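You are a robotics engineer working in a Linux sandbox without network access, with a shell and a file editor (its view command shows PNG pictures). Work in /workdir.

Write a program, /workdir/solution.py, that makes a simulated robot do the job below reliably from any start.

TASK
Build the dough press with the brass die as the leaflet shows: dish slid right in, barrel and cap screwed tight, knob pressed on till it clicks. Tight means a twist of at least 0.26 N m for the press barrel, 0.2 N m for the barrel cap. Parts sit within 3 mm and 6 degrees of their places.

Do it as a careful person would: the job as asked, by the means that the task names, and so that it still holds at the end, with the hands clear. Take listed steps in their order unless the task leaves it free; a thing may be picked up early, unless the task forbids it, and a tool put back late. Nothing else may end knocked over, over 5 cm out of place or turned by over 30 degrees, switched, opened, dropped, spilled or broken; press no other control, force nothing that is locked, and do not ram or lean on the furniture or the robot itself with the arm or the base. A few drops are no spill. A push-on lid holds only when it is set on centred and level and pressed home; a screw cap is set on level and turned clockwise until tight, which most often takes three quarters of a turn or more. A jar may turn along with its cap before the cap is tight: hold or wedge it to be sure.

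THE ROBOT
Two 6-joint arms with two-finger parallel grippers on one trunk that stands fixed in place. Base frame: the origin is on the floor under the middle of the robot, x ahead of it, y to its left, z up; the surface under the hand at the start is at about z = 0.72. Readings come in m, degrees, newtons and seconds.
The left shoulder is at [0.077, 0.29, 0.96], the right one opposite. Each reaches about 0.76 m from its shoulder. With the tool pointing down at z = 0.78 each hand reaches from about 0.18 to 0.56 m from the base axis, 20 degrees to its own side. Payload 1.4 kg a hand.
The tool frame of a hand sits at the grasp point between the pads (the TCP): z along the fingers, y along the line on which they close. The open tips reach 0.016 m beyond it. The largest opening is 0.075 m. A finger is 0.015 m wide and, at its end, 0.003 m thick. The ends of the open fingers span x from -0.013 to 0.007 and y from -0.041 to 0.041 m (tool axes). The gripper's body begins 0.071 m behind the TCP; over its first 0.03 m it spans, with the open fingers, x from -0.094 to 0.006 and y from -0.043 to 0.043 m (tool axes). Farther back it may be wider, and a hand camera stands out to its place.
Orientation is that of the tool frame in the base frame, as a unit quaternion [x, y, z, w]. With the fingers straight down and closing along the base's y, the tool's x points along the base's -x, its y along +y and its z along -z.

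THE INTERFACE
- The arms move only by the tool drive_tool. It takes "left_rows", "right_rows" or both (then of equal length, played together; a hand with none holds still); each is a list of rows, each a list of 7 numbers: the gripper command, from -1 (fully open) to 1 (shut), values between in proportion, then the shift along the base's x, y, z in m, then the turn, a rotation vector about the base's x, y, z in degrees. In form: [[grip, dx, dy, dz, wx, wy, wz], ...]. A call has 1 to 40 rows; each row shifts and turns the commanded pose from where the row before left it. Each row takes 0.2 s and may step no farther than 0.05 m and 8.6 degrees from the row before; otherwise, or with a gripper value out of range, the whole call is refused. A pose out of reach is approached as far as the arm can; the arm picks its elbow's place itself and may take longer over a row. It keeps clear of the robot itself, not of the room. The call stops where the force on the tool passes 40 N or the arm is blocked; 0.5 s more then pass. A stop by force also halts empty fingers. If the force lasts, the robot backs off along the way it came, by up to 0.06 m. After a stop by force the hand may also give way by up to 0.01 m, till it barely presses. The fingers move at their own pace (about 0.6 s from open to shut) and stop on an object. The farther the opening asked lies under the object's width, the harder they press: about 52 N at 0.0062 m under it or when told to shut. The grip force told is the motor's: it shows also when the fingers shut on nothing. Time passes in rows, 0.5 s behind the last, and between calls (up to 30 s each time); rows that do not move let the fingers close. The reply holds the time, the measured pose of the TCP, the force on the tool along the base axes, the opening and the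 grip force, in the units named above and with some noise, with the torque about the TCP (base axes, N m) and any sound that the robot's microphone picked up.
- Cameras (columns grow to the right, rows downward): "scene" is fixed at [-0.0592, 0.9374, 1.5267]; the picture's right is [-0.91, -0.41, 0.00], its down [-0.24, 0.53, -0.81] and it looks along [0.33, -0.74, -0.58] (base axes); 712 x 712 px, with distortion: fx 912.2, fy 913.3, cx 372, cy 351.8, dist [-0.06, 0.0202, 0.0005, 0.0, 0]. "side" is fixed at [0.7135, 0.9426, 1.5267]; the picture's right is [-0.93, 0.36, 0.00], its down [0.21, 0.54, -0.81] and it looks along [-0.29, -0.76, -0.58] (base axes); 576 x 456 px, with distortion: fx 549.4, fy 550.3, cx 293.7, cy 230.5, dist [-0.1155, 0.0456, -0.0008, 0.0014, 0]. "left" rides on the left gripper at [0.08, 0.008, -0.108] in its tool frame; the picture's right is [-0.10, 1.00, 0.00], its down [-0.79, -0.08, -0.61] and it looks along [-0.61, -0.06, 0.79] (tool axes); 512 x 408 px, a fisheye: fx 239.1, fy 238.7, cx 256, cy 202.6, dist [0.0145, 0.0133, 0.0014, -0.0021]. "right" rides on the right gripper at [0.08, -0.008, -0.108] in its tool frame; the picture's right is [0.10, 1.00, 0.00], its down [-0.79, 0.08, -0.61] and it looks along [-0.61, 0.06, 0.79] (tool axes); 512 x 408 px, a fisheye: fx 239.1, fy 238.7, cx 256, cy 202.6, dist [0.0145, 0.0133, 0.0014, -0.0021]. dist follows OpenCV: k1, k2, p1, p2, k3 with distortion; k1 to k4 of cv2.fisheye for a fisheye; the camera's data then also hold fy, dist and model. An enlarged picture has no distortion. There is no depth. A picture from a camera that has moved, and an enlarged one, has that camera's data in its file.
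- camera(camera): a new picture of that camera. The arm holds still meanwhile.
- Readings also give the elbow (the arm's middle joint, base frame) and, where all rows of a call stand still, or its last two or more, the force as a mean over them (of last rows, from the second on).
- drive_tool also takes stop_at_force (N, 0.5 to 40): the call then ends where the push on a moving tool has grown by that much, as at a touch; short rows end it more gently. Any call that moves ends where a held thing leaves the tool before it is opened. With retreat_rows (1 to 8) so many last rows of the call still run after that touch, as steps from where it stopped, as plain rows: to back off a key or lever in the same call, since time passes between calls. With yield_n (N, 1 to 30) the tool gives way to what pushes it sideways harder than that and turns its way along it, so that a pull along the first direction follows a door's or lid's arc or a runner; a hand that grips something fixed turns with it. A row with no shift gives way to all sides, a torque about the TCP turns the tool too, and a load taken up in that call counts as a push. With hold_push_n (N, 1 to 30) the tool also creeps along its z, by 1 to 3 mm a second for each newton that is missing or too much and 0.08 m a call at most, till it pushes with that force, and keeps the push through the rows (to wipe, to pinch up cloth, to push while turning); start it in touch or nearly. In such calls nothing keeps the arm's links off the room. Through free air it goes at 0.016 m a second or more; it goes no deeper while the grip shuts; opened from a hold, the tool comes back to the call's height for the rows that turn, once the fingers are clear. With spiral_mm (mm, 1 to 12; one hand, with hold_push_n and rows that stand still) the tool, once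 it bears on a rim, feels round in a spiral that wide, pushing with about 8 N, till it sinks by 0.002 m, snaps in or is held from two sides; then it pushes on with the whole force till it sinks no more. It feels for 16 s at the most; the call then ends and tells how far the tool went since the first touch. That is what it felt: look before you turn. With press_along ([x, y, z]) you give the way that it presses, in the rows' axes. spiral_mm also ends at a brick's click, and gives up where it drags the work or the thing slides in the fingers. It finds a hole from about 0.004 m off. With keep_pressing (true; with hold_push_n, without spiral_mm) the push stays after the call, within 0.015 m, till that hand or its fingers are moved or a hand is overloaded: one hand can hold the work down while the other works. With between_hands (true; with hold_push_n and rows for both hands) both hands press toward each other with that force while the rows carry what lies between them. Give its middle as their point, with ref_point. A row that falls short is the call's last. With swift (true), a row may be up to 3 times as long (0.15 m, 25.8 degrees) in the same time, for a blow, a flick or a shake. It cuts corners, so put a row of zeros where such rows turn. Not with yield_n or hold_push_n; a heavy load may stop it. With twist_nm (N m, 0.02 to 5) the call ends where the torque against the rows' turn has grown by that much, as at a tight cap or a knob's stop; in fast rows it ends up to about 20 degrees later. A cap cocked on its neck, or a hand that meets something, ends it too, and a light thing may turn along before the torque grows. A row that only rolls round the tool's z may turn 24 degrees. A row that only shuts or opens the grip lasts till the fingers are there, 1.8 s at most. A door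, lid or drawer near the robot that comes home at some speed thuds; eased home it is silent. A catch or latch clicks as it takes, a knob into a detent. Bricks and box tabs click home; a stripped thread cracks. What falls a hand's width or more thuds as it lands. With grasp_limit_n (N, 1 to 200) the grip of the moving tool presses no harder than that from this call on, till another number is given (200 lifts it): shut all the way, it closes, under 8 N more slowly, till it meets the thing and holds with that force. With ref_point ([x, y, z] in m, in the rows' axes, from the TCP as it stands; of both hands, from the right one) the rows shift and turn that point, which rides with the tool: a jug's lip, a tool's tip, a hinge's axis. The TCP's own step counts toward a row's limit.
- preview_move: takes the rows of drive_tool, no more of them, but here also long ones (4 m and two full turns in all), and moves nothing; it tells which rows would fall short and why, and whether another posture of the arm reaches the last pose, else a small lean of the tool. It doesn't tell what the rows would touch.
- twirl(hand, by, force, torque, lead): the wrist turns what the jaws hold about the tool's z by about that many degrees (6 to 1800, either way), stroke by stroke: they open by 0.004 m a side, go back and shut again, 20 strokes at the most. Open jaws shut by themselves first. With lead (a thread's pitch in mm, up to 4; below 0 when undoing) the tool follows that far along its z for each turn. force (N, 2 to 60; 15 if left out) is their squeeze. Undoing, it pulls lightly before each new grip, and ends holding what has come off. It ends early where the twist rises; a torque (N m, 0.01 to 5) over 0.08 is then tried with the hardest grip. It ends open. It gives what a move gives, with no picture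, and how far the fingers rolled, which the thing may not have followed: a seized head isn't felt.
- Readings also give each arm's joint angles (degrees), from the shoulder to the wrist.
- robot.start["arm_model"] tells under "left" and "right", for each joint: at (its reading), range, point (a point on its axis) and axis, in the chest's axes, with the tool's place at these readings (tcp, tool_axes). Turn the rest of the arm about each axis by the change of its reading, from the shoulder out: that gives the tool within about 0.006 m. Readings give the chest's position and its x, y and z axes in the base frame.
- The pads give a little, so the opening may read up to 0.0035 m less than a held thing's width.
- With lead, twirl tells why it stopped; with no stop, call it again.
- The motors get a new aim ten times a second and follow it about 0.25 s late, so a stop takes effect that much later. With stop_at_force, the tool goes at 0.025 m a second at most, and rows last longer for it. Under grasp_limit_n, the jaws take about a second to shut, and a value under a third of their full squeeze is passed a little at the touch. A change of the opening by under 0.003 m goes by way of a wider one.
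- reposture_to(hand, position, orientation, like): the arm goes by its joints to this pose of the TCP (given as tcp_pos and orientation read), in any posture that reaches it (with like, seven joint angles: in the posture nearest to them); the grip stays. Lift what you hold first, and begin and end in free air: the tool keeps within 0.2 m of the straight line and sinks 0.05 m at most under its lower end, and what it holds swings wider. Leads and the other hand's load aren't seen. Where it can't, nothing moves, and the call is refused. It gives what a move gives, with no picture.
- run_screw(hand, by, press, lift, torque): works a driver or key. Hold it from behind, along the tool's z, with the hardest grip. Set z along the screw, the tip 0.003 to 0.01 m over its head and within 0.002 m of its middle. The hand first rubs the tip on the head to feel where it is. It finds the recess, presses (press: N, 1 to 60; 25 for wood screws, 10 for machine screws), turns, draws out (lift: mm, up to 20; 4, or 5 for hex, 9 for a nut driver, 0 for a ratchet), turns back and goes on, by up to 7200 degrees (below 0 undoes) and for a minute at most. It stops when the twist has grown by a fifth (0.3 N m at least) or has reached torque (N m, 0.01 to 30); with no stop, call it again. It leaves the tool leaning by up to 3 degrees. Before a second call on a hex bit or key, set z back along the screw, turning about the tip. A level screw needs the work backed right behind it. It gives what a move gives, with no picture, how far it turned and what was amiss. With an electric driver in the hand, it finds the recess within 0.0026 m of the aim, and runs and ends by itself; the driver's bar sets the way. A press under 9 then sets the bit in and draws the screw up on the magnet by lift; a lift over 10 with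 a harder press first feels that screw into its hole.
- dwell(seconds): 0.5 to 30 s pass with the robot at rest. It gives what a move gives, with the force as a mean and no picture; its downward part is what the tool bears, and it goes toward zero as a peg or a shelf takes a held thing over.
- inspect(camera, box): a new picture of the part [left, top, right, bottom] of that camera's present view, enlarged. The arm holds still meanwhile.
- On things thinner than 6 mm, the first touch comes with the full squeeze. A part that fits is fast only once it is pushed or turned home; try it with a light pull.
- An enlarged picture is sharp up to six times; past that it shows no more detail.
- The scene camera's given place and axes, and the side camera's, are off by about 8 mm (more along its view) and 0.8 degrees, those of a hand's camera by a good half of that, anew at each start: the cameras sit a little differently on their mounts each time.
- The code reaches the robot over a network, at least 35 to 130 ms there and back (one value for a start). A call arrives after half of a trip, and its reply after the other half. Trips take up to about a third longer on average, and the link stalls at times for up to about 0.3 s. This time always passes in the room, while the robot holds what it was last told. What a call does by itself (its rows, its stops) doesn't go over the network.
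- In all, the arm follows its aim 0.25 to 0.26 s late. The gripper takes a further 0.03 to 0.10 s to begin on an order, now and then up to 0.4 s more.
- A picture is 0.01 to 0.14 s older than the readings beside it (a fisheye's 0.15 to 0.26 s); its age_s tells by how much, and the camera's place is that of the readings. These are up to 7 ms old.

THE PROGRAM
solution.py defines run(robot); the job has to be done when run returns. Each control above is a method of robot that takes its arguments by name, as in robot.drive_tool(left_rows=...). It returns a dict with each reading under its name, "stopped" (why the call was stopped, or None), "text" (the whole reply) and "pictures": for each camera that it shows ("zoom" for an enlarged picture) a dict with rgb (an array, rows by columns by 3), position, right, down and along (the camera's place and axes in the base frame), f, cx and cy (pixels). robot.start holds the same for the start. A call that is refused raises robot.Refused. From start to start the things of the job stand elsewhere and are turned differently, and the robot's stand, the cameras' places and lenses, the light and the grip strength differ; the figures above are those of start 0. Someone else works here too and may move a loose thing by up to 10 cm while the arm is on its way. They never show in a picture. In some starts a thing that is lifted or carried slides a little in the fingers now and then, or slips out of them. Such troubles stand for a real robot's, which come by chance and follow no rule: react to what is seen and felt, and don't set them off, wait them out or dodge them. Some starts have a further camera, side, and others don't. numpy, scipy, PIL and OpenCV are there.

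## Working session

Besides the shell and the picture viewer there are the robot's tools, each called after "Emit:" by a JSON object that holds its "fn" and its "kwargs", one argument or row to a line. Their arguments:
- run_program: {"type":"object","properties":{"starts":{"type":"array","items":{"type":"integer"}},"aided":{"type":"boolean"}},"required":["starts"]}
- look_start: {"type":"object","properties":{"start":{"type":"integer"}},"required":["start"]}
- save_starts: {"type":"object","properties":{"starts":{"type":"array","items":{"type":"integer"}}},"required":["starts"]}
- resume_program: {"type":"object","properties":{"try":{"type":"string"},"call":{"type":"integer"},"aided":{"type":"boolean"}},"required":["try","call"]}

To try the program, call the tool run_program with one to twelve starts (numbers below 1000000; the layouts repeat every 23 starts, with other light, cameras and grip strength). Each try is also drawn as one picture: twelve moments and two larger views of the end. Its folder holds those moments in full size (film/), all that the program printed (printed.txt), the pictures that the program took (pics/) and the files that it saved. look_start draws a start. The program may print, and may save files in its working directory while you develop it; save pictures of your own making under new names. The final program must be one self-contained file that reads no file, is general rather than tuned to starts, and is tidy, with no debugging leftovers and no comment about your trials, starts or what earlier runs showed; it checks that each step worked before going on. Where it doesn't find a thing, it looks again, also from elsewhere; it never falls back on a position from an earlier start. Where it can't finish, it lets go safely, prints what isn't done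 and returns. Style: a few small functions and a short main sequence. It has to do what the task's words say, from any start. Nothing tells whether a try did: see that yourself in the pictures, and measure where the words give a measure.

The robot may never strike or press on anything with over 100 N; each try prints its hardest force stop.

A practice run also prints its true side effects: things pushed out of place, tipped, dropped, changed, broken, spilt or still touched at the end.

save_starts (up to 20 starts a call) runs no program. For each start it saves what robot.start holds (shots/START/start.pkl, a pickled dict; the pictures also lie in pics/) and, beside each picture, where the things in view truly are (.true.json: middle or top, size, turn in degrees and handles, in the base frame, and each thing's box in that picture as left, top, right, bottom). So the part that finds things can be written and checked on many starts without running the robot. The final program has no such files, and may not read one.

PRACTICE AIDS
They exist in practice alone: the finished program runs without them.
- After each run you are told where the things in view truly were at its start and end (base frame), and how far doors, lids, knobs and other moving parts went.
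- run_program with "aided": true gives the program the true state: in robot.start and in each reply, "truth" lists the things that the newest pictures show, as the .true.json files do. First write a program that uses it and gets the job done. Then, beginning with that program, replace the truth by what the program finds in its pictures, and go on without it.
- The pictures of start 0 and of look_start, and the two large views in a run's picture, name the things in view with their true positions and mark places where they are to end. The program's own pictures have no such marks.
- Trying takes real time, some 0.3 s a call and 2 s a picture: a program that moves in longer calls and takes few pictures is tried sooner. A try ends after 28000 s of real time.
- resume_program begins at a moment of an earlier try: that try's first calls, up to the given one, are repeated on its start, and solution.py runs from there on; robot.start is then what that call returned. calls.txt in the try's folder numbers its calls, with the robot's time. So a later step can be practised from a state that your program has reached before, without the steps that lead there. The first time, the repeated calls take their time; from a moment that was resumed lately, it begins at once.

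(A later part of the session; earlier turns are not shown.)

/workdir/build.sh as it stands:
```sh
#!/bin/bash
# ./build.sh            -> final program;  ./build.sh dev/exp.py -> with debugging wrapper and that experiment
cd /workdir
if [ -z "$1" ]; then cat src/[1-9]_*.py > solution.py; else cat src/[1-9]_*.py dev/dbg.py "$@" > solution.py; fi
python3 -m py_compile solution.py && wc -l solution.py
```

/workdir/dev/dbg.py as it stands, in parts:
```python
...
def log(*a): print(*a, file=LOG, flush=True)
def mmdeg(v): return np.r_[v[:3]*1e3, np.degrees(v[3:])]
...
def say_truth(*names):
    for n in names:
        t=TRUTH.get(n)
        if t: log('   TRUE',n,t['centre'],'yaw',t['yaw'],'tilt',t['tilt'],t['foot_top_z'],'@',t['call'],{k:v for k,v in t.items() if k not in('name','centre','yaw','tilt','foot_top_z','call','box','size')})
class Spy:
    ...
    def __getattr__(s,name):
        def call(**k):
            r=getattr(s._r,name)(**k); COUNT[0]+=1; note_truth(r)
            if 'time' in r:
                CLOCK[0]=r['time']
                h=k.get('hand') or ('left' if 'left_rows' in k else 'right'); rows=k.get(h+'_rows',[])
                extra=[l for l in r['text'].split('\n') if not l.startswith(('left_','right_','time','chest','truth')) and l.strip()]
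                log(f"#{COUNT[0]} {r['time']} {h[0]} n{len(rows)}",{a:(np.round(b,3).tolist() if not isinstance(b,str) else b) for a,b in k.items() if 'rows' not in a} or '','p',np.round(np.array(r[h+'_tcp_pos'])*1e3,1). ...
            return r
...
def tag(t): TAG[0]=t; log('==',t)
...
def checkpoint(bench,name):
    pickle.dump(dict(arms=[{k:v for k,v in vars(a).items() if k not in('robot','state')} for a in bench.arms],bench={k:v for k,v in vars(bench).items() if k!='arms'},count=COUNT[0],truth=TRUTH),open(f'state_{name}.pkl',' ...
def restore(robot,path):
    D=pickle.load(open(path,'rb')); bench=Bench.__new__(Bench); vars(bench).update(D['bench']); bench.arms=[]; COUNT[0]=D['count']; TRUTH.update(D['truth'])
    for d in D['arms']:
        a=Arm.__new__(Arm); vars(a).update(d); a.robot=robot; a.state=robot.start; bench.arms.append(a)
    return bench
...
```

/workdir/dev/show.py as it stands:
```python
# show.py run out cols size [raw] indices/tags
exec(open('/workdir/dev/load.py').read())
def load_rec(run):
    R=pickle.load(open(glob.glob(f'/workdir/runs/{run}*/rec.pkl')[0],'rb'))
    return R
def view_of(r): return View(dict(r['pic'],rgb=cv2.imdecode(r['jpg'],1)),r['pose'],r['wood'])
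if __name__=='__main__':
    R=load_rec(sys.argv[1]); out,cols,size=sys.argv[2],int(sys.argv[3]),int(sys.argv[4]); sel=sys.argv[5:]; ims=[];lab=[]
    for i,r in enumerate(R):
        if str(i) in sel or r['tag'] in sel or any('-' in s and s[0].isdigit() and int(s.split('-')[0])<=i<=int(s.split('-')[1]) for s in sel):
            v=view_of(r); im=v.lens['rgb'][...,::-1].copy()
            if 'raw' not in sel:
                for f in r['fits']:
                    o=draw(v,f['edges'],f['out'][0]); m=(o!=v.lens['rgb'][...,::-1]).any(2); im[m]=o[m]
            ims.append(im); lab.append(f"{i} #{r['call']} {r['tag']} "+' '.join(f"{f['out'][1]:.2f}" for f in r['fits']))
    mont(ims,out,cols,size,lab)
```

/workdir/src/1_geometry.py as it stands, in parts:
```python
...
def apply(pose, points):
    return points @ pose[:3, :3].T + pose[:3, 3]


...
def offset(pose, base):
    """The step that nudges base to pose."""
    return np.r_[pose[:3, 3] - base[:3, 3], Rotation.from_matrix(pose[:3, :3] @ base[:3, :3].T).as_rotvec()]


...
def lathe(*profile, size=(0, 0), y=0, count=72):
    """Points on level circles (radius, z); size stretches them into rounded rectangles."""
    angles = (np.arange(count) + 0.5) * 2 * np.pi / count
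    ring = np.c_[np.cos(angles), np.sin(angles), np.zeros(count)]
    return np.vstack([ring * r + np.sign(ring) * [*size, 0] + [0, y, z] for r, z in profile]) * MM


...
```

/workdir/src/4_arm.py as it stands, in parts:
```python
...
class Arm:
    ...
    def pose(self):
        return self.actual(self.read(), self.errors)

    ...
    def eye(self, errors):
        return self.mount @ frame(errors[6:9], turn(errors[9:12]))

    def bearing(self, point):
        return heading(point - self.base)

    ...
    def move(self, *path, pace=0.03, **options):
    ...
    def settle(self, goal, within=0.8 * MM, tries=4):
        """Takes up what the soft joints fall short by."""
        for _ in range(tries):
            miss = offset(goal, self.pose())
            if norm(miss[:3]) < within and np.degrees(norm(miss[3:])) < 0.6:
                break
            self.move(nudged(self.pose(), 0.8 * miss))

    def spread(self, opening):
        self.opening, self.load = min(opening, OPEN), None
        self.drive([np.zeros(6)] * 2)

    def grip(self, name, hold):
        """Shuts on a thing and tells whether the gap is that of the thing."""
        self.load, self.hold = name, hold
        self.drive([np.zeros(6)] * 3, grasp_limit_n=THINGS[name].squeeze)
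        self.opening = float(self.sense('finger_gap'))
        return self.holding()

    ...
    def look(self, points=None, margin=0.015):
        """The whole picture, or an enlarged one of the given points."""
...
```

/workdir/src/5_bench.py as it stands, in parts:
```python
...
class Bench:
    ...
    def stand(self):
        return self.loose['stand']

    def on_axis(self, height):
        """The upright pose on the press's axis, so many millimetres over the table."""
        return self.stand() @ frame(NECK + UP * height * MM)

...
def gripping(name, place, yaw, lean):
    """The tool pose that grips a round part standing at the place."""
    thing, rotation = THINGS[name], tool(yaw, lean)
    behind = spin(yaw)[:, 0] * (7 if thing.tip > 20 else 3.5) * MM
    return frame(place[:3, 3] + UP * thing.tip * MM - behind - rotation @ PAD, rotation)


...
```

```bash
cd /workdir; grep -v '^#' runs/009_start0/log.txt | cut -c1-170 | head -150; grep '^#' runs/009_start0/log.txt | sed -n '26,48p' | cut -c1-200
```

```text
== calib
   pic 0 fit other share 0.66 moved [-1.75 -2.9  -0.16  0.14 -0.08 -0.07] at [367.55  82.2  955.68]
   pic 1 fit stand share 0.69 moved [ -2.69 -22.49   0.32  -3.36  -0.27  -0.93] at [407.31  39.51 720.32]
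   pic 2 fit other share 0.62 moved [-0.03  0.01  0.04  0.1  -0.02 -0.06] at [315.34  49.15 923.79]
   pic 3 fit stand share 0.60 moved [ 2.53  0.64  1.88  0.37 -0.12  0.11] at [406.42  68.92 721.88]
   pic 4 fit stand share 0.56 moved [ 2.08  0.17  1.04  0.4  -0.41  0.38] at [407.12  67.49 721.04]
   pic 5 fit stand share 0.50 moved [-2.67 -1.13 -0.12 -0.22  0.29 -0.01] at [402.74  66.55 719.88]
   pic 6 fit stand share 0.69 moved [-1.72  0.02  0.75 -0.22 -0.   -0.23] at [404.3   66.46 720.75]
   pic 7 fit other share 0.61 moved [-4.07 -4.48  9.25  0.22  0.13 -0.3 ] at [354.02  17.4  959.38]
   pic 8 fit stand share 0.60 moved [ 3.64 -4.35  9.48  0.54 -0.4  -1.71] at [409.39  62.19 729.48]
   pic 9 fit other share 0.64 moved [ 0.    0.03 -0.01  0.01  0.06 -0.18] at [398.28 -24.99 923.94]
   pic 10 fit stand share 0.57 moved [-1.31 -1.46 -0.26 -0.1   0.69 -0.17] at [404.24  64.65 719.74]
   pic 11 fit stand share 0.56 moved [ 1.74  2.72  3.94  0.28  0.1  -0.2 ] at [408.35  69.95 723.94]
   pic 12 fit stand share 0.61 moved [-0.46  0.05  2.27  0.28  0.11  0.14] at [405.2   65.45 722.27]
   pic 13 fit stand share 0.58 moved [ 0.38 -0.93  0.34 -0.02  0.09 -0.1 ] at [406.36  64.8  720.34]
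worst 1.7277827369315264
left [-0.08 -0.24  0.2   1.66 -2.4  -0.69] [ 2.65  0.67 -0.32  0.36  0.25  0.01] -0.0029085078589525942
right [ 0.35 -0.59  1.11 -0.2  -0.61 -1.54] [ 0.1  -3.21 10.37  0.26 -0.1  -0.38] 0.021889076379641416
stand err [-4.12  3.7   0.    0.    0.    0.32]
CHECKPOINT calib call 26
plan die left 3.447397539305622 20 -7.3802071090322485 -39.11435720650444
== find die
   pic 14 fit die share 0.46 moved [-0.6  -0.32 -2.86  0.19  0.03 -0.  ] at [327.28 189.38 717.14]
   pic 15 fit die share 0.51 moved [0.83 0.93 0.71 0.13 0.   0.  ] at [328.11 190.31 717.85]
miss [ 0.01 -0.61  0.51 -0.06  0.13 -0.18]
grip True
== held die
   pic 16 fit die share 0.51 moved [-0.74 -0.13  0.17 -0.19  0.24 -0.07] at [327.61 190.09 717.94]
   TRUE die [0.332, 0.186, 0.726] yaw -84.0 tilt 0 [0.72, 0.732] @ 40 {}
   pic 17 fit die share 0.43 moved [-0.95 -0.13  0.24  0.1  -0.23  0.03] at [323.17 191.92 737.19]
   TRUE die [0.328, 0.188, 0.745] yaw -84.0 tilt 1 [0.739, 0.751] @ 42 {}
== over die
   pic 18 fit die share 0.51 moved [-0.95  0.45  0.17 -0.66  0.12  0.08] at [409.32  66.45 817.13]
   pic 18 fit other share 0.37 moved [-1.29 -0.25  0.88 -0.01  0.04 -0.  ] at [404.59  65.45 720.88]
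   believed [410.27  66.   816.96] [410.88  65.81 720.  ]
   TRUE die [0.413, 0.065, 0.824] yaw -115.0 tilt 1 [0.818, 0.831] @ 45 {}
   TRUE stand [0.41, 0.062, 0.762] yaw -89.0 tilt 0 [0.72, 0.805] @ 45 {}
   pic 19 fit die share 0.49 moved [-0.75  0.26 -0.01 -0.57 -0.04 -0.02] at [409.82  66.26 808.77]
   pic 19 fit other share 0.35 moved [-1.25 -0.15  0.79  0.02  0.02 -0.01] at [404.63  65.55 720.79]
   believed [410.58  66.   808.78] [410.88  65.81 720.  ]
   TRUE die [0.413, 0.065, 0.816] yaw -116.0 tilt 1 [0.81, 0.823] @ 48 {}
   TRUE stand [0.41, 0.062, 0.762] yaw -89.0 tilt 0 [0.72, 0.805] @ 48 {}
CHECKPOINT over_die call 49
== down die
   miss 86.0 [-0.58  0.69  0.38  0.    0.03 -0.15]
   miss 83.0 [-0.17 -0.32  0.09  0.    0.03  0.  ]
   miss 80.5 [ 0.12  0.17  2.49  0.    0.03 -0.  ]
   TRUE die [0.413, 0.065, 0.811] yaw -116.0 tilt 1 [0.805, 0.817] @ 53 {}
   TRUE stand [0.41, 0.062, 0.762] yaw -89.0 tilt 0 [0.72, 0.805] @ 53 {}
   TRUE die [0.414, 0.065, 0.809] yaw -116.0 tilt 6 [0.8, 0.818] @ 56 {}
   TRUE stand [0.41, 0.062, 0.762] yaw -89.0 tilt 0 [0.72, 0.805] @ 56 {}
CHECKPOINT done_die call 56
plan gasket left 1.5073828063734451 20 -9.18923130530987 -29.114357206504437
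== find gasket
   pic 23 fit gasket share 0.98 moved [-2.11  1.77 -1.46  0.09  0.19  0.  ] at [307.77 283.46 730.54]
   pic 24 fit gasket share 0.94 moved [-0.38 -0.87  0.44  0.14  0.13 -0.  ] at [307.39 282.59 730.98]
miss [ 0.11 -0.02 -0.17 -0.13 -0.13 -0.02]
grip True
== held gasket
   pic 25 fit gasket share 0.88 moved [-0.02 -0.01  0.53  0.14  0.02 -0.02] at [307.23 282.94 731.12]
   TRUE gasket [0.314, 0.278, 0.734] yaw -88.0 tilt 0 [0.732, 0.736] @ 70 {}
   pic 26 fit gasket share 0.87 moved [-0.06 -0.02  0.55  0.18  0.06 -0.07] at [305.57 283.24 753.56]
   TRUE gasket [0.312, 0.278, 0.757] yaw -88.0 tilt 0 [0.754, 0.759] @ 72 {}
== over gasket
   pic 27 fit gasket share 0.89 moved [ 0.01 -0.05  0.46 -0.04 -0.01  0.08] at [411.28  66.02 826.09]
   pic 27 fit other share 0.27 moved [-1.38  0.01  0.79 -0.01  0.07 -0.  ] at [404.5   65.71 720.79]
   believed [411.27  66.07 825.64] [410.88  65.81 720.  ]
   TRUE gasket [0.416, 0.063, 0.829] yaw -108.0 tilt 1 [0.826, 0.831] @ 77 {}
   TRUE stand [0.41, 0.062, 0.762] yaw -89.0 tilt 0 [0.72, 0.805] @ 77 {}
   pic 28 fit gasket share 0.90 moved [-0.07 -0.01  0.56  0.04  0.02 -0.11] at [411.05  65.65 817.71]
   pic 28 fit other share 0.25 moved [-1.12  0.6   0.79  0.    0.03  0.  ] at [404.76  66.3  720.79]
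   believed [411.12  65.66 817.15] [410.88  65.81 720.  ]
   TRUE gasket [0.415, 0.062, 0.82] yaw -108.0 tilt 0 [0.818, 0.823] @ 82 {}
   TRUE stand [0.41, 0.062, 0.762] yaw -89.0 tilt 0 [0.72, 0.805] @ 82 {}
CHECKPOINT over_gasket call 83
== down gasket
   miss 94.5 [-0.05 -0.26  0.28  0.19  0.06  0.01]
   miss 91.5 [ 0.04 -0.18  0.71 -0.2  -0.08 -0.07]
   miss 88.5 [ 0.63 -0.19  2.71 -0.21 -0.06  0.14]
   miss 85.5 [ 0.64 -0.18  5.21 -0.21 -0.06  0.  ]
   TRUE gasket [0.415, 0.062, 0.814] yaw -108.0 tilt 0 [0.812, 0.817] @ 88 {}
   TRUE stand [0.41, 0.062, 0.762] yaw -89.0 tilt 0 [0.72, 0.805] @ 88 {}
   TRUE gasket [0.415, 0.062, 0.807] yaw -108.0 tilt 0 [0.805, 0.809] @ 91 {}
   TRUE stand [0.41, 0.062, 0.762] yaw -89.0 tilt 0 [0.72, 0.805] @ 91 {}
CHECKPOINT done_gasket call 91
plan barrel left 0.4546485260770975 20 -21.676128109183647 -39.11435720650444
== find barrel
   pic 32 fit barrel share 0.43 moved [-1.32  2.13 -1.07 -0.18  0.11  0.  ] at [423.56 192.83 718.93]
   pic 33 fit barrel share 0.47 moved [ 0.49  0.72  0.05  0.01 -0.05 -0.  ] at [424.05 193.55 718.98]
miss [-0.22  0.32  0.68  0.01 -0.03 -0.03]
grip True
== held barrel
   pic 34 fit barrel share 0.52 moved [ 1.25 -0.2  -0.35  0.55  0.41  0.02] at [423.92 193.74 717.73]
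   TRUE barrel [0.429, 0.188, 0.774] yaw 23.0 tilt 0 [0.72, 0.828] @ 105 {}
   pic 35 fit barrel share 0.49 moved [ 1.11 -0.26  0.39  0.11 -0.24  0.  ] at [415.12 196.51 735.87]
   TRUE barrel [0.422, 0.19, 0.791] yaw 23.0 tilt 2 [0.736, 0.846] @ 107 {}
== over barrel
   pic 36 fit barrel share 0.34 moved [ 1.11 -0.77  0.54 -0.37 -0.42  0.05] at [412.11  65.   825.35]
   pic 36 fit other share 0.18 moved [-0.64 -0.19  1.06 -0.05  0.01 -0.  ] at [405.24  65.5  721.06]
   believed [411.    65.77 824.81] [410.88  65.81 720.  ]
   TRUE barrel [0.416, 0.062, 0.88] yaw 6.0 tilt 0 [0.826, 0.934] @ 111 {}
   TRUE stand [0.41, 0.062, 0.762] yaw -89.0 tilt 0 [0.72, 0.805] @ 111 {}
   pic 37 fit barrel share 0.34 moved [ 1.08 -0.75  0.58 -0.34 -0.4  -0.02] at [411.31  64.63 818.29]
   pic 37 fit other share 0.17 moved [-0.68 -0.37  1.22 -0.08  0.02 -0.  ] at [405.2   65.33 721.22]
   believed [410.23  65.38 817.72] [410.88  65.81 720.  ]
   TRUE barrel [0.415, 0.062, 0.872] yaw 6.0 tilt 0 [0.818, 0.926] @ 114 {}
   TRUE stand [0.41, 0.062, 0.762] yaw -89.0 tilt 0 [0.72, 0.805] @ 114 {}
CHECKPOINT over_barrel call 115
== down barrel
   miss 94.5 [ 0.14  0.62  0.72 -0.03  0.01  0.11]
   miss 91.5 [-0.12 -0.57 -0.5  -0.17 -0.08 -0.15]
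   miss 88.5 [ 0.13  1.21 -0.18 -0.03  0.02  0.15]
   miss 85.5 [ 0.18  0.44 -0.16  0.11 -0.3  -0.09]
   miss 82.5 [-1.42  0.33 -1.21  0.25  0.39 -0.03]
   miss 79.5 [-1.22  0.43  1.76  0.11  0.07  0.13]
   miss 76.5 [-1.22  0.43  4.34  0.01  0.11 -0.02]
   TRUE barrel [0.415, 0.063, 0.856] yaw 7.0 tilt 0 [0.802, 0.91] @ 123 {}
   TRUE stand [0.41, 0.062, 0.762] yaw -89.0 tilt 0 [0.72, 0.805] @ 123 {}
   TRUE barrel [0.415, 0.063, 0.856] yaw 7.0 tilt 0 [0.802, 0.91] @ 126 {}
   TRUE stand [0.41, 0.062, 0.762] yaw -89.0 tilt 0 [0.72, 0.805] @ 126 {}
CHECKPOINT done_barrel call 126
END calls 126 cpu 11
#44 66.4 l n2  p [411.2, 58.8, 838.9] F [0.6, -0.5, -0.7] T [0.0, 0.03, -0.02] gap 39.0 25.2  left joints allow a turn about the tool's z of: [110.0, -130.0]
#46 67.6 l n2  p [413.5, 57.8, 834.6] F [0.6, -0.2, -0.3] T [0.0, -0.02, 0.03] gap 39.0 24.4  left joints allow a turn about the tool's z of: [110.0, -130.0]
#47 68.6 l n2  p [411.5, 58.8, 830.7] F [0.9, -0.9, -1.3] T [0.02, 0.0, -0.02] gap 39.0 24.5  left joints allow a turn about the tool's z of: [110.0, -130.0]
#50 69.8 l n2  p [411.2, 59.3, 828.3] F [-0.3, -1.1, 0.0] T [0.03, 0.01, -0.01] gap 39.0 24.7  left joints allow a turn about the tool's z of: [110.0, -130.0]
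#51 71.0 l n3  p [411.6, 58.3, 825.0] F [0.4, 0.9, 1.4] T [0.06, -0.02, 0.03] gap 39.0 24.5  left joints allow a turn about the tool's z of: [110.0, -130.0]
#52 72.0 l n2  p [411.9, 58.8, 824.9] F [-0.1, 0.5, 2.0] T [0.04, 0.01, 0.0] gap 39.0 24.8  left joints allow a turn about the tool's z of: [110.0, -130.0]
#54 73.3 l n2  p [411.6, 58.4, 824.2] F [-1.0, 1.0, 0.8] T [0.01, 0.06, 0.01] gap 51.0 0.0  left joints allow a turn about the tool's z of: [110.0, -130.0]
#55 74.8 l n5  p [406.0, 63.1, 857.1] F [-0.9, -1.2, -1.1] T [-0.01, 0.01, 0.06] gap 51.0 0.0  left joints allow a turn about the tool's z of: [110.0, -130.0]
#57 77.2 r n4  p [222.1, -423.6, 982.1] F [0.0, 1.0, -0.9] T [0.0, 0.0, -0.02] gap 75.0 0.0  right joints allow a turn about the tool's z of: [170.0, -90.0]
#58 80.4 l n13  p [306.7, 273.8, 798.8] F [-1.8, -0.3, 0.1] T [0.02, -0.04, 0.01] gap 71.9 0.1  left joints allow a turn about the tool's z of: [120.0, -130.0]
#60 82.2 l n5  p [311.6, 279.5, 759.2] F [0.2, 0.1, 1.2] T [0.02, 0.0, 0.04] gap 71.9 0.1  left joints allow a turn about the tool's z of: [120.0, -130.0]
#61 83.1 l n2  p [311.1, 278.1, 757.2] F [2.0, 1.1, -0.7] T [0.0, 0.04, -0.03] gap 71.9 0.1  left joints allow a turn about the tool's z of: [120.0, -130.0]
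#62 84.1 l n2  p [310.7, 277.0, 757.0] F [0.8, -0.4, 0.1] T [-0.02, 0.0, 0.0] gap 71.9 0.0  left joints allow a turn about the tool's z of: [120.0, -130.0]
#63 85.1 l n2  p [308.6, 277.6, 756.1] F [0.8, -0.3, 0.0] T [-0.03, -0.02, -0.02] gap 71.9 0.0  left joints allow a turn about the tool's z of: [120.0, -130.0]
#64 86.0 l n2  p [309.4, 277.5, 756.2] F [0.9, 0.6, 0.5] T [-0.01, 0.02, -0.01] gap 71.9 0.0  left joints allow a turn about the tool's z of: [120.0, -130.0]
#66 87.1 l n2  p [312.2, 276.3, 746.6] F [-0.3, 0.6, 1.1] T [-0.03, 0.05, -0.03] gap 71.9 0.1  left joints allow a turn about the tool's z of: [120.0, -130.0]
#67 88.1 l n2  p [310.3, 276.7, 745.0] F [-0.2, -0.2, -0.1] T [-0.01, 0.0, -0.01] gap 71.9 0.0  left joints allow a turn about the tool's z of: [120.0, -130.0]
#68 89.0 l n2  p [311.9, 276.5, 745.2] F [0.6, -0.3, -0.6] T [-0.03, 0.0, 0.0] gap 71.9 0.2  left joints allow a turn about the tool's z of: [120.0, -130.0]
#69 91.4 l n3 {'grasp_limit_n': 20} p [311.8, 276.9, 744.8] F [-0.5, 0.2, -0.4] T [-0.01, 0.01, 0.0] gap 48.5 20.6  left joints allow a turn about the tool's z of: [120.0, -130.0]
#71 93.0 l n4  p [310.3, 277.2, 767.3] F [0.8, -0.1, -0.9] T [0.0, -0.01, 0.03] gap 48.5 20.6  left joints allow a turn about the tool's z of: [120.0, -130.0]
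#73 96.7 l n15  p [413.9, 58.5, 845.1] F [1.0, 0.7, 0.0] T [0.0, 0.01, -0.02] gap 48.5 20.2  left joints allow a turn about the tool's z of: [120.0, -110.0]
#74 97.7 l n2  p [412.4, 58.8, 839.4] F [2.0, -0.8, 1.1] T [0.02, 0.02, -0.05] gap 48.5 19.9  left joints allow a turn about the tool's z of: [120.0, -110.0]
#75 98.7 l n2  p [410.8, 58.9, 837.7] F [-0.8, 1.5, 0.2] T [-0.02, -0.02, -0.05] gap 48.5 20.0  left joints allow a turn about the tool's z of: [120.0, -110.0]
```

```bash
cd /workdir; python3 dev/show.py 009 v/a.png 4 480 14 16 19 21 22 23 28 30 31 32 34 37
```

```text
(no output)
```

View /workdir/v/a.png

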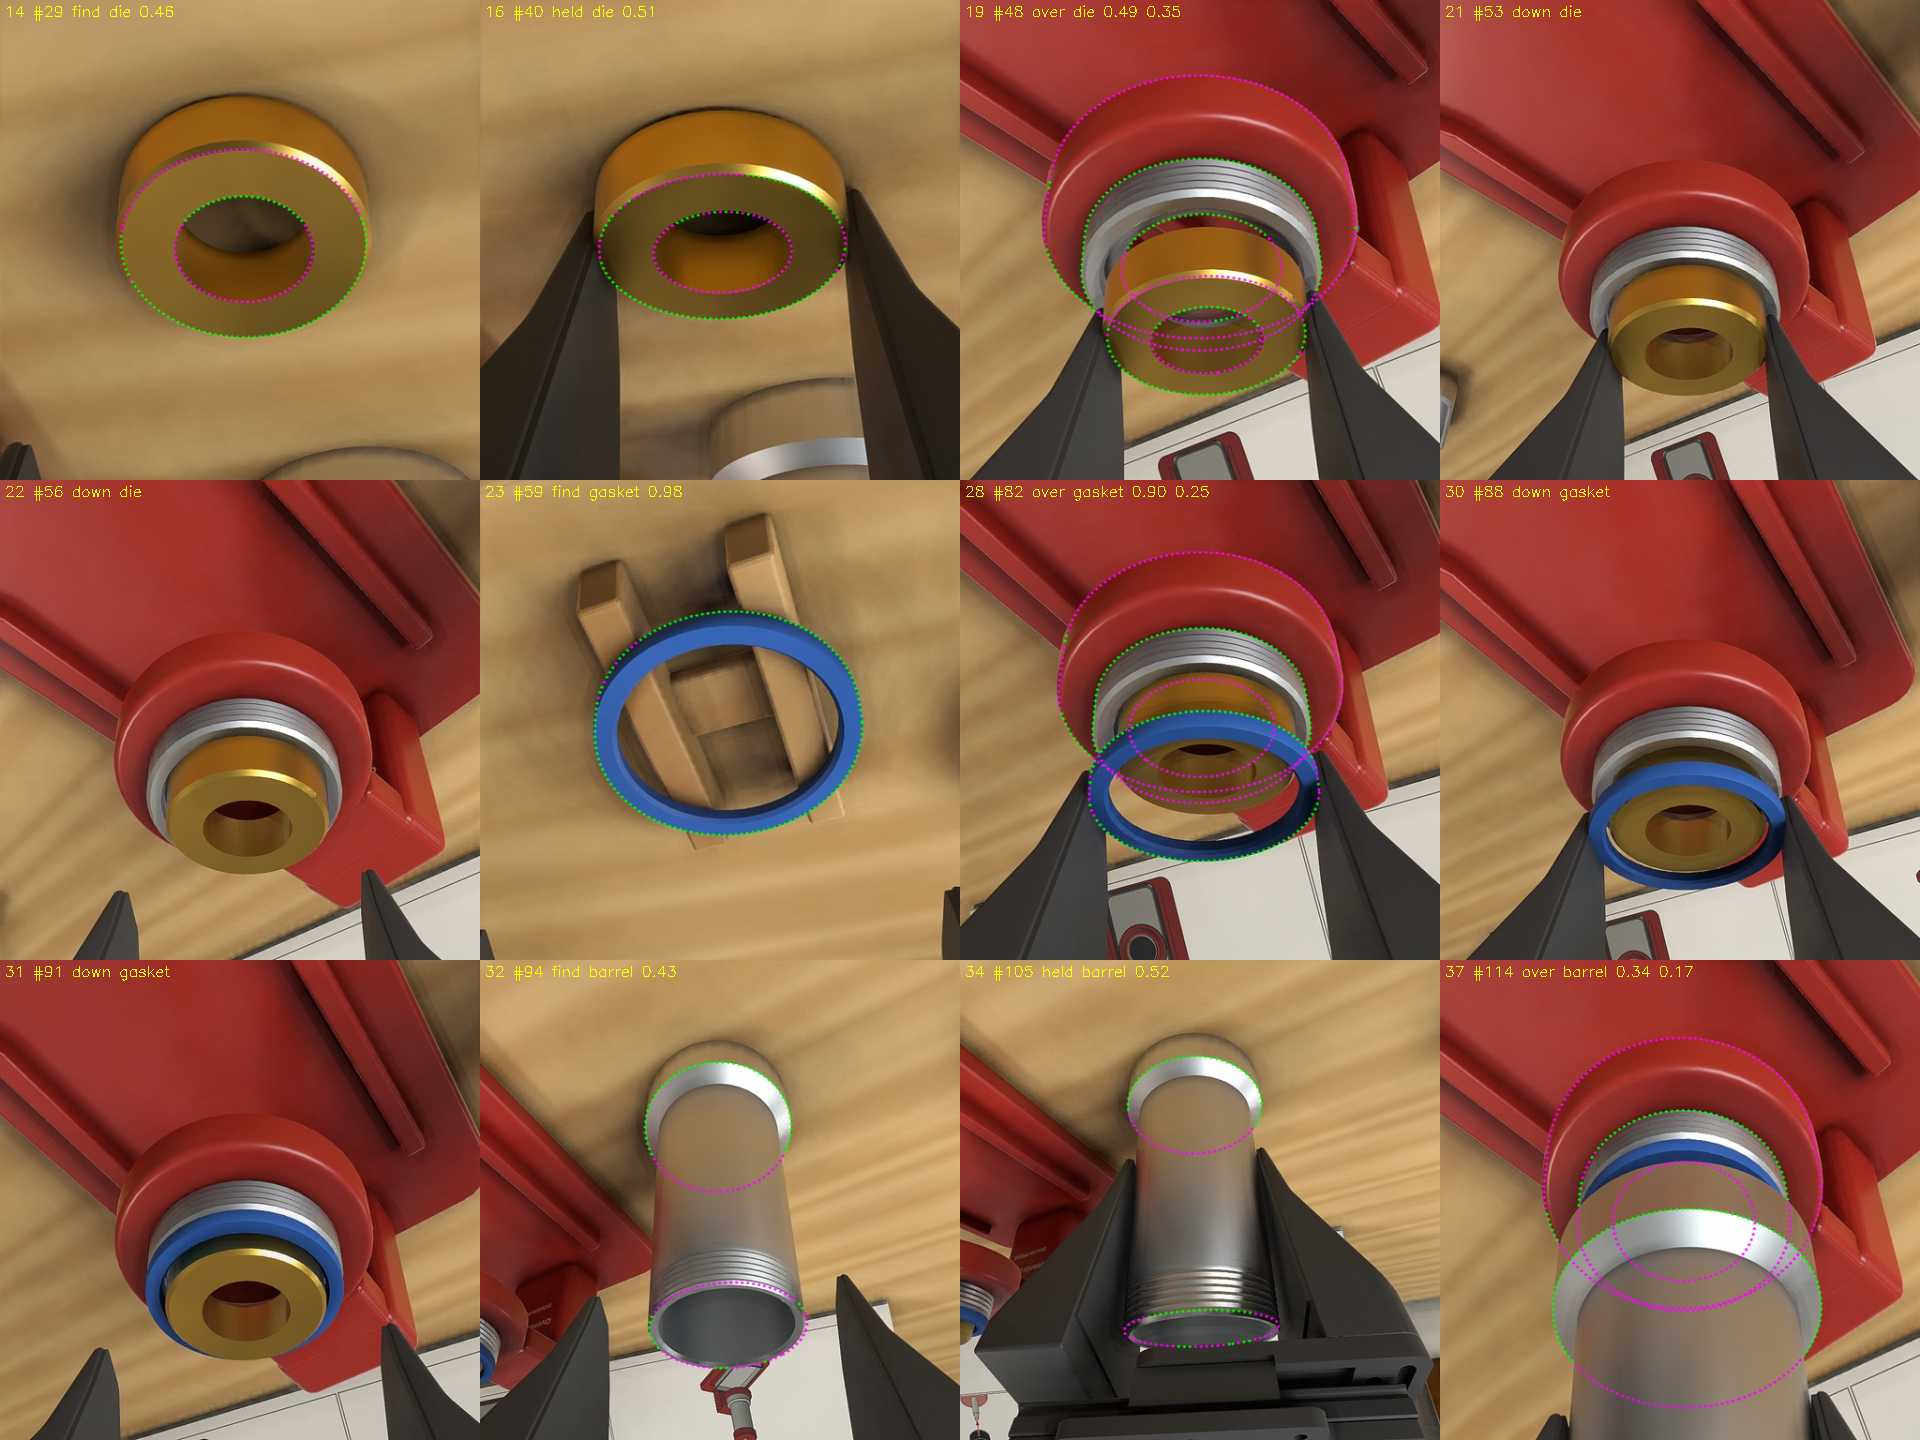

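```bash
cd /workdir; sed -i "s/'time','chest','truth'))/'time','chest','truth','left joints','right joints'))/" dev/dbg.py; grep '^#' runs/009_start0/log.txt | grep -E '^#(8[4-9]|90|11[6-9]|12[0-6]) ' | cut -c1-120
cat > dev/e2.py <<'E'
@guarded
def run(robot):
    bench=restore(robot,'/workdir/runs/009_start0/state_done_barrel.pkl'); arm=bench.arms[0]; tag('screw')
    mid=arm.bearing(bench.stand()[:3,3]); lean=20
    def at(y,z=82): return gripping('barrel',bench.on_axis(z),mid+y,lean)
    arm.opening=0.062
    def peek():
        arm.look(apply(bench.on_axis(75),lathe((34,0),(29,22))),0.005); say_truth('barrel','stand')
    arm.move(at(0))
    for stroke in range(6):
        arm.move(*[at(y) for y in (0,15,30,45)]) if stroke==0 else arm.move(*[at(y) for y in np.arange(-30,46,15)])
        arm.settle(at(45)); arm.grip('barrel',np.eye(4)); peek()
        for y in np.arange(30,-46,-15):
            stop=arm.move(*[at(y+k,82-1) for k in(10,5,0)]); log('   miss',y,mmdeg(offset(arm.pose(),at(y)))); peek()
            if abs(TRUTH['stand']['yaw']+89)>6: break
        arm.spread(0.062); checkpoint(bench,f's{stroke}')
        if abs(TRUTH['stand']['yaw']+89)>6: break
    peek()
E
./build.sh dev/e2.py
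```

```text
#84 105.0 l n2  p [411.3, 57.9, 828.4] F [-0.5, 0.8, 0.3] T [-0.01, 0.0, 0.0] gap 48.5 20.0  left joints allow a turn ab
#85 106.1 l n3  p [411.4, 58.0, 825.9] F [-0.5, -0.7, -0.3] T [0.0, 0.0, -0.02] gap 48.5 20.4  left joints allow a turn 
#86 107.3 l n3  p [412.0, 58.0, 824.9] F [-0.7, 0.4, 1.7] T [0.04, -0.03, 0.02] gap 48.5 20.3  left joints allow a turn 
#87 108.5 l n3  p [412.0, 58.0, 824.4] F [-2.1, 2.4, 3.7] T [0.09, -0.06, 0.03] gap 48.5 20.4  left joints allow a turn 
#89 109.7 l n2  p [410.2, 58.2, 818.9] F [-0.2, -0.4, 0.2] T [0.01, 0.05, -0.01] gap 60.7 0.0  left joints allow a turn 
#90 111.3 l n5  p [404.0, 62.1, 850.1] F [-0.6, -0.1, -0.8] T [-0.04, 0.0, -0.01] gap 60.7 0.1  left joints allow a turn
#116 136.6 l n3  p [408.9, 61.6, 878.9] F [-2.3, 1.4, -0.7] T [0.02, 0.02, -0.03] gap 46.6 52.2  left joints allow a tur
#117 137.7 l n3  p [408.6, 60.4, 874.7] F [-0.1, 0.4, -1.3] T [0.0, 0.0, 0.0] gap 46.6 51.8  left joints allow a turn ab
#118 138.7 l n2  p [408.9, 62.2, 872.0] F [1.8, -2.4, 0.5] T [0.0, 0.09, -0.01] gap 46.6 51.5  left joints allow a turn 
#119 139.8 l n3  p [408.9, 61.4, 869.0] F [0.6, 0.1, -0.8] T [0.01, 0.01, -0.01] gap 46.6 52.3  left joints allow a turn
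#120 140.8 l n2  p [407.3, 61.3, 864.9] F [-0.9, 2.9, -0.3] T [-0.24, -0.03, 0.03] gap 46.6 51.6  left joints allow a tu
#121 141.8 l n2  p [407.5, 61.4, 864.9] F [0.5, 0.3, 0.8] T [-0.06, 0.23, -0.04] gap 46.6 52.0  left joints allow a turn
#122 143.0 l n3  p [407.5, 61.4, 864.5] F [-0.9, 1.2, 4.0] T [-0.11, 0.22, -0.03] gap 46.6 52.0  left joints allow a tur
#124 144.2 l n2  p [411.6, 59.0, 863.3] F [-0.3, 0.3, 0.8] T [0.03, 0.03, -0.02] gap 58.5 0.1  left joints allow a turn 
#125 145.8 l n5  p [406.9, 62.4, 896.0] F [0.0, 0.2, -0.7] T [-0.01, 0.0, 0.02] gap 58.5 0.1  left joints allow a turn a
694 solution.py
```

Emit:
{"fn": "resume_program", "kwargs": {
  "try": "009_start0",
  "call": 126,
  "aided": true
}}

```text
start 0: the program ran to its end; ended at 253 s after 111 calls; force stops 0; side effects: none; picture: runs/010_start0/film.png
truly, at the start (base frame, m): press stand middle [0.41, 0.062, 0.762], turned -89.0 degrees; catch dish middle [0.378, -0.179, 0.729], turned -71.0 degrees; stick die middle [0.332, 0.186, 0.726], turned -84.0 degrees; press gasket middle [0.314, 0.278, 0.734], turned -88.0 degrees; press plunger middle [0.485, -0.315, 0.787], turned 14.0 degrees; press barrel middle [0.429, 0.187, 0.774], turned 23.0 degrees; barrel cap middle [0.339, -0.072, 0.728], turned 1.0 degrees; palm knob middle [0.447, 0.324, 0.732], turned 130.0 degrees; gasket rest middle [0.314, 0.278, 0.726], turned -88.0 degrees; blue tray left inner wall middle [0.42, -0.388, 0.721], turned to 0.0 degrees (shut 90.0, open 0.0); noodle die middle [0.34, 0.345, 0.726], turned -90.0 degrees; blue tray left wall top middle [0.42, -0.415, 0.721], turned to 0.0 degrees (shut 90.0, open 0.0); blue tray left front ear middle [0.331, -0.441, 0.721], turned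 to 0.0 degrees (shut 90.0, open 0.0); blue tray left outer wall middle [0.42, -0.443, 0.721], turned to 0.0 degrees (shut 90.0, open 0.0); leaflet middle [0.659, 0.001, 0.853], turned -99.0 degrees; egg middle [0.707, -0.103, 1.076], turned 17.0 degrees
truly, at the end (base frame, m): press stand middle [0.41, 0.062, 0.762], turned -89.0 degrees; catch dish middle [0.378, -0.179, 0.729], turned -71.0 degrees; stick die middle [0.415, 0.062, 0.808], turned -114.0 degrees; press gasket middle [0.415, 0.062, 0.807], turned -107.0 degrees; press plunger middle [0.485, -0.315, 0.787], turned 14.0 degrees; press barrel middle [0.415, 0.062, 0.853], turned 179.0 degrees; barrel cap middle [0.339, -0.072, 0.728], turned 1.0 degrees; palm knob middle [0.447, 0.324, 0.732], turned 130.0 degrees; leaflet middle [0.659, 0.001, 0.853], turned -99.0 degrees; gasket rest middle [0.314, 0.278, 0.726], turned -88.0 degrees; blue tray left front ear middle [0.331, -0.441, 0.721], turned to 0.0 degrees (shut 90.0, open 0.0); noodle die middle [0.34, 0.345, 0.726], turned -90.0 degrees; blue tray front wall middle [0.329, -0.57, 0.721], turned to 0.0 degrees (shut 90.0, open 0.0); blue tray left wall top middle [0.42, -0.415, 0.721], turned to 0.0 degrees (shut 90.0, open 0.0); blue tray left outer wall middle [0.42, -0.443, 0.721], turned to 0.0 degrees (shut 90.0, open 0.0); blue tray left inner wall middle [0.42, -0.388, 0.721], turned to 0.0 degrees (shut 90.0, open 0.0)
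truly, parts that move: blue tray left inner wall turns from 90 (shut) to 0 (open) degrees: 0 at the start, 0 to 0 on the way, 0 at the end; blue tray left wall top turns from 90 (shut) to 0 (open) degrees: 0 at the start, 0 to 0 on the way, 0 at the end; blue tray left front ear turns from 90 (shut) to 0 (open) degrees: 0 at the start, 0 to 0 on the way, 0 at the end; blue tray left outer wall turns from 90 (shut) to 0 (open) degrees: 0 at the start, 0 to 0 on the way, 0 at the end; blue tray front wall turns from 90 (shut) to 0 (open) degrees: 0 at the start, 0 to 0 on the way, 0 at the end
```

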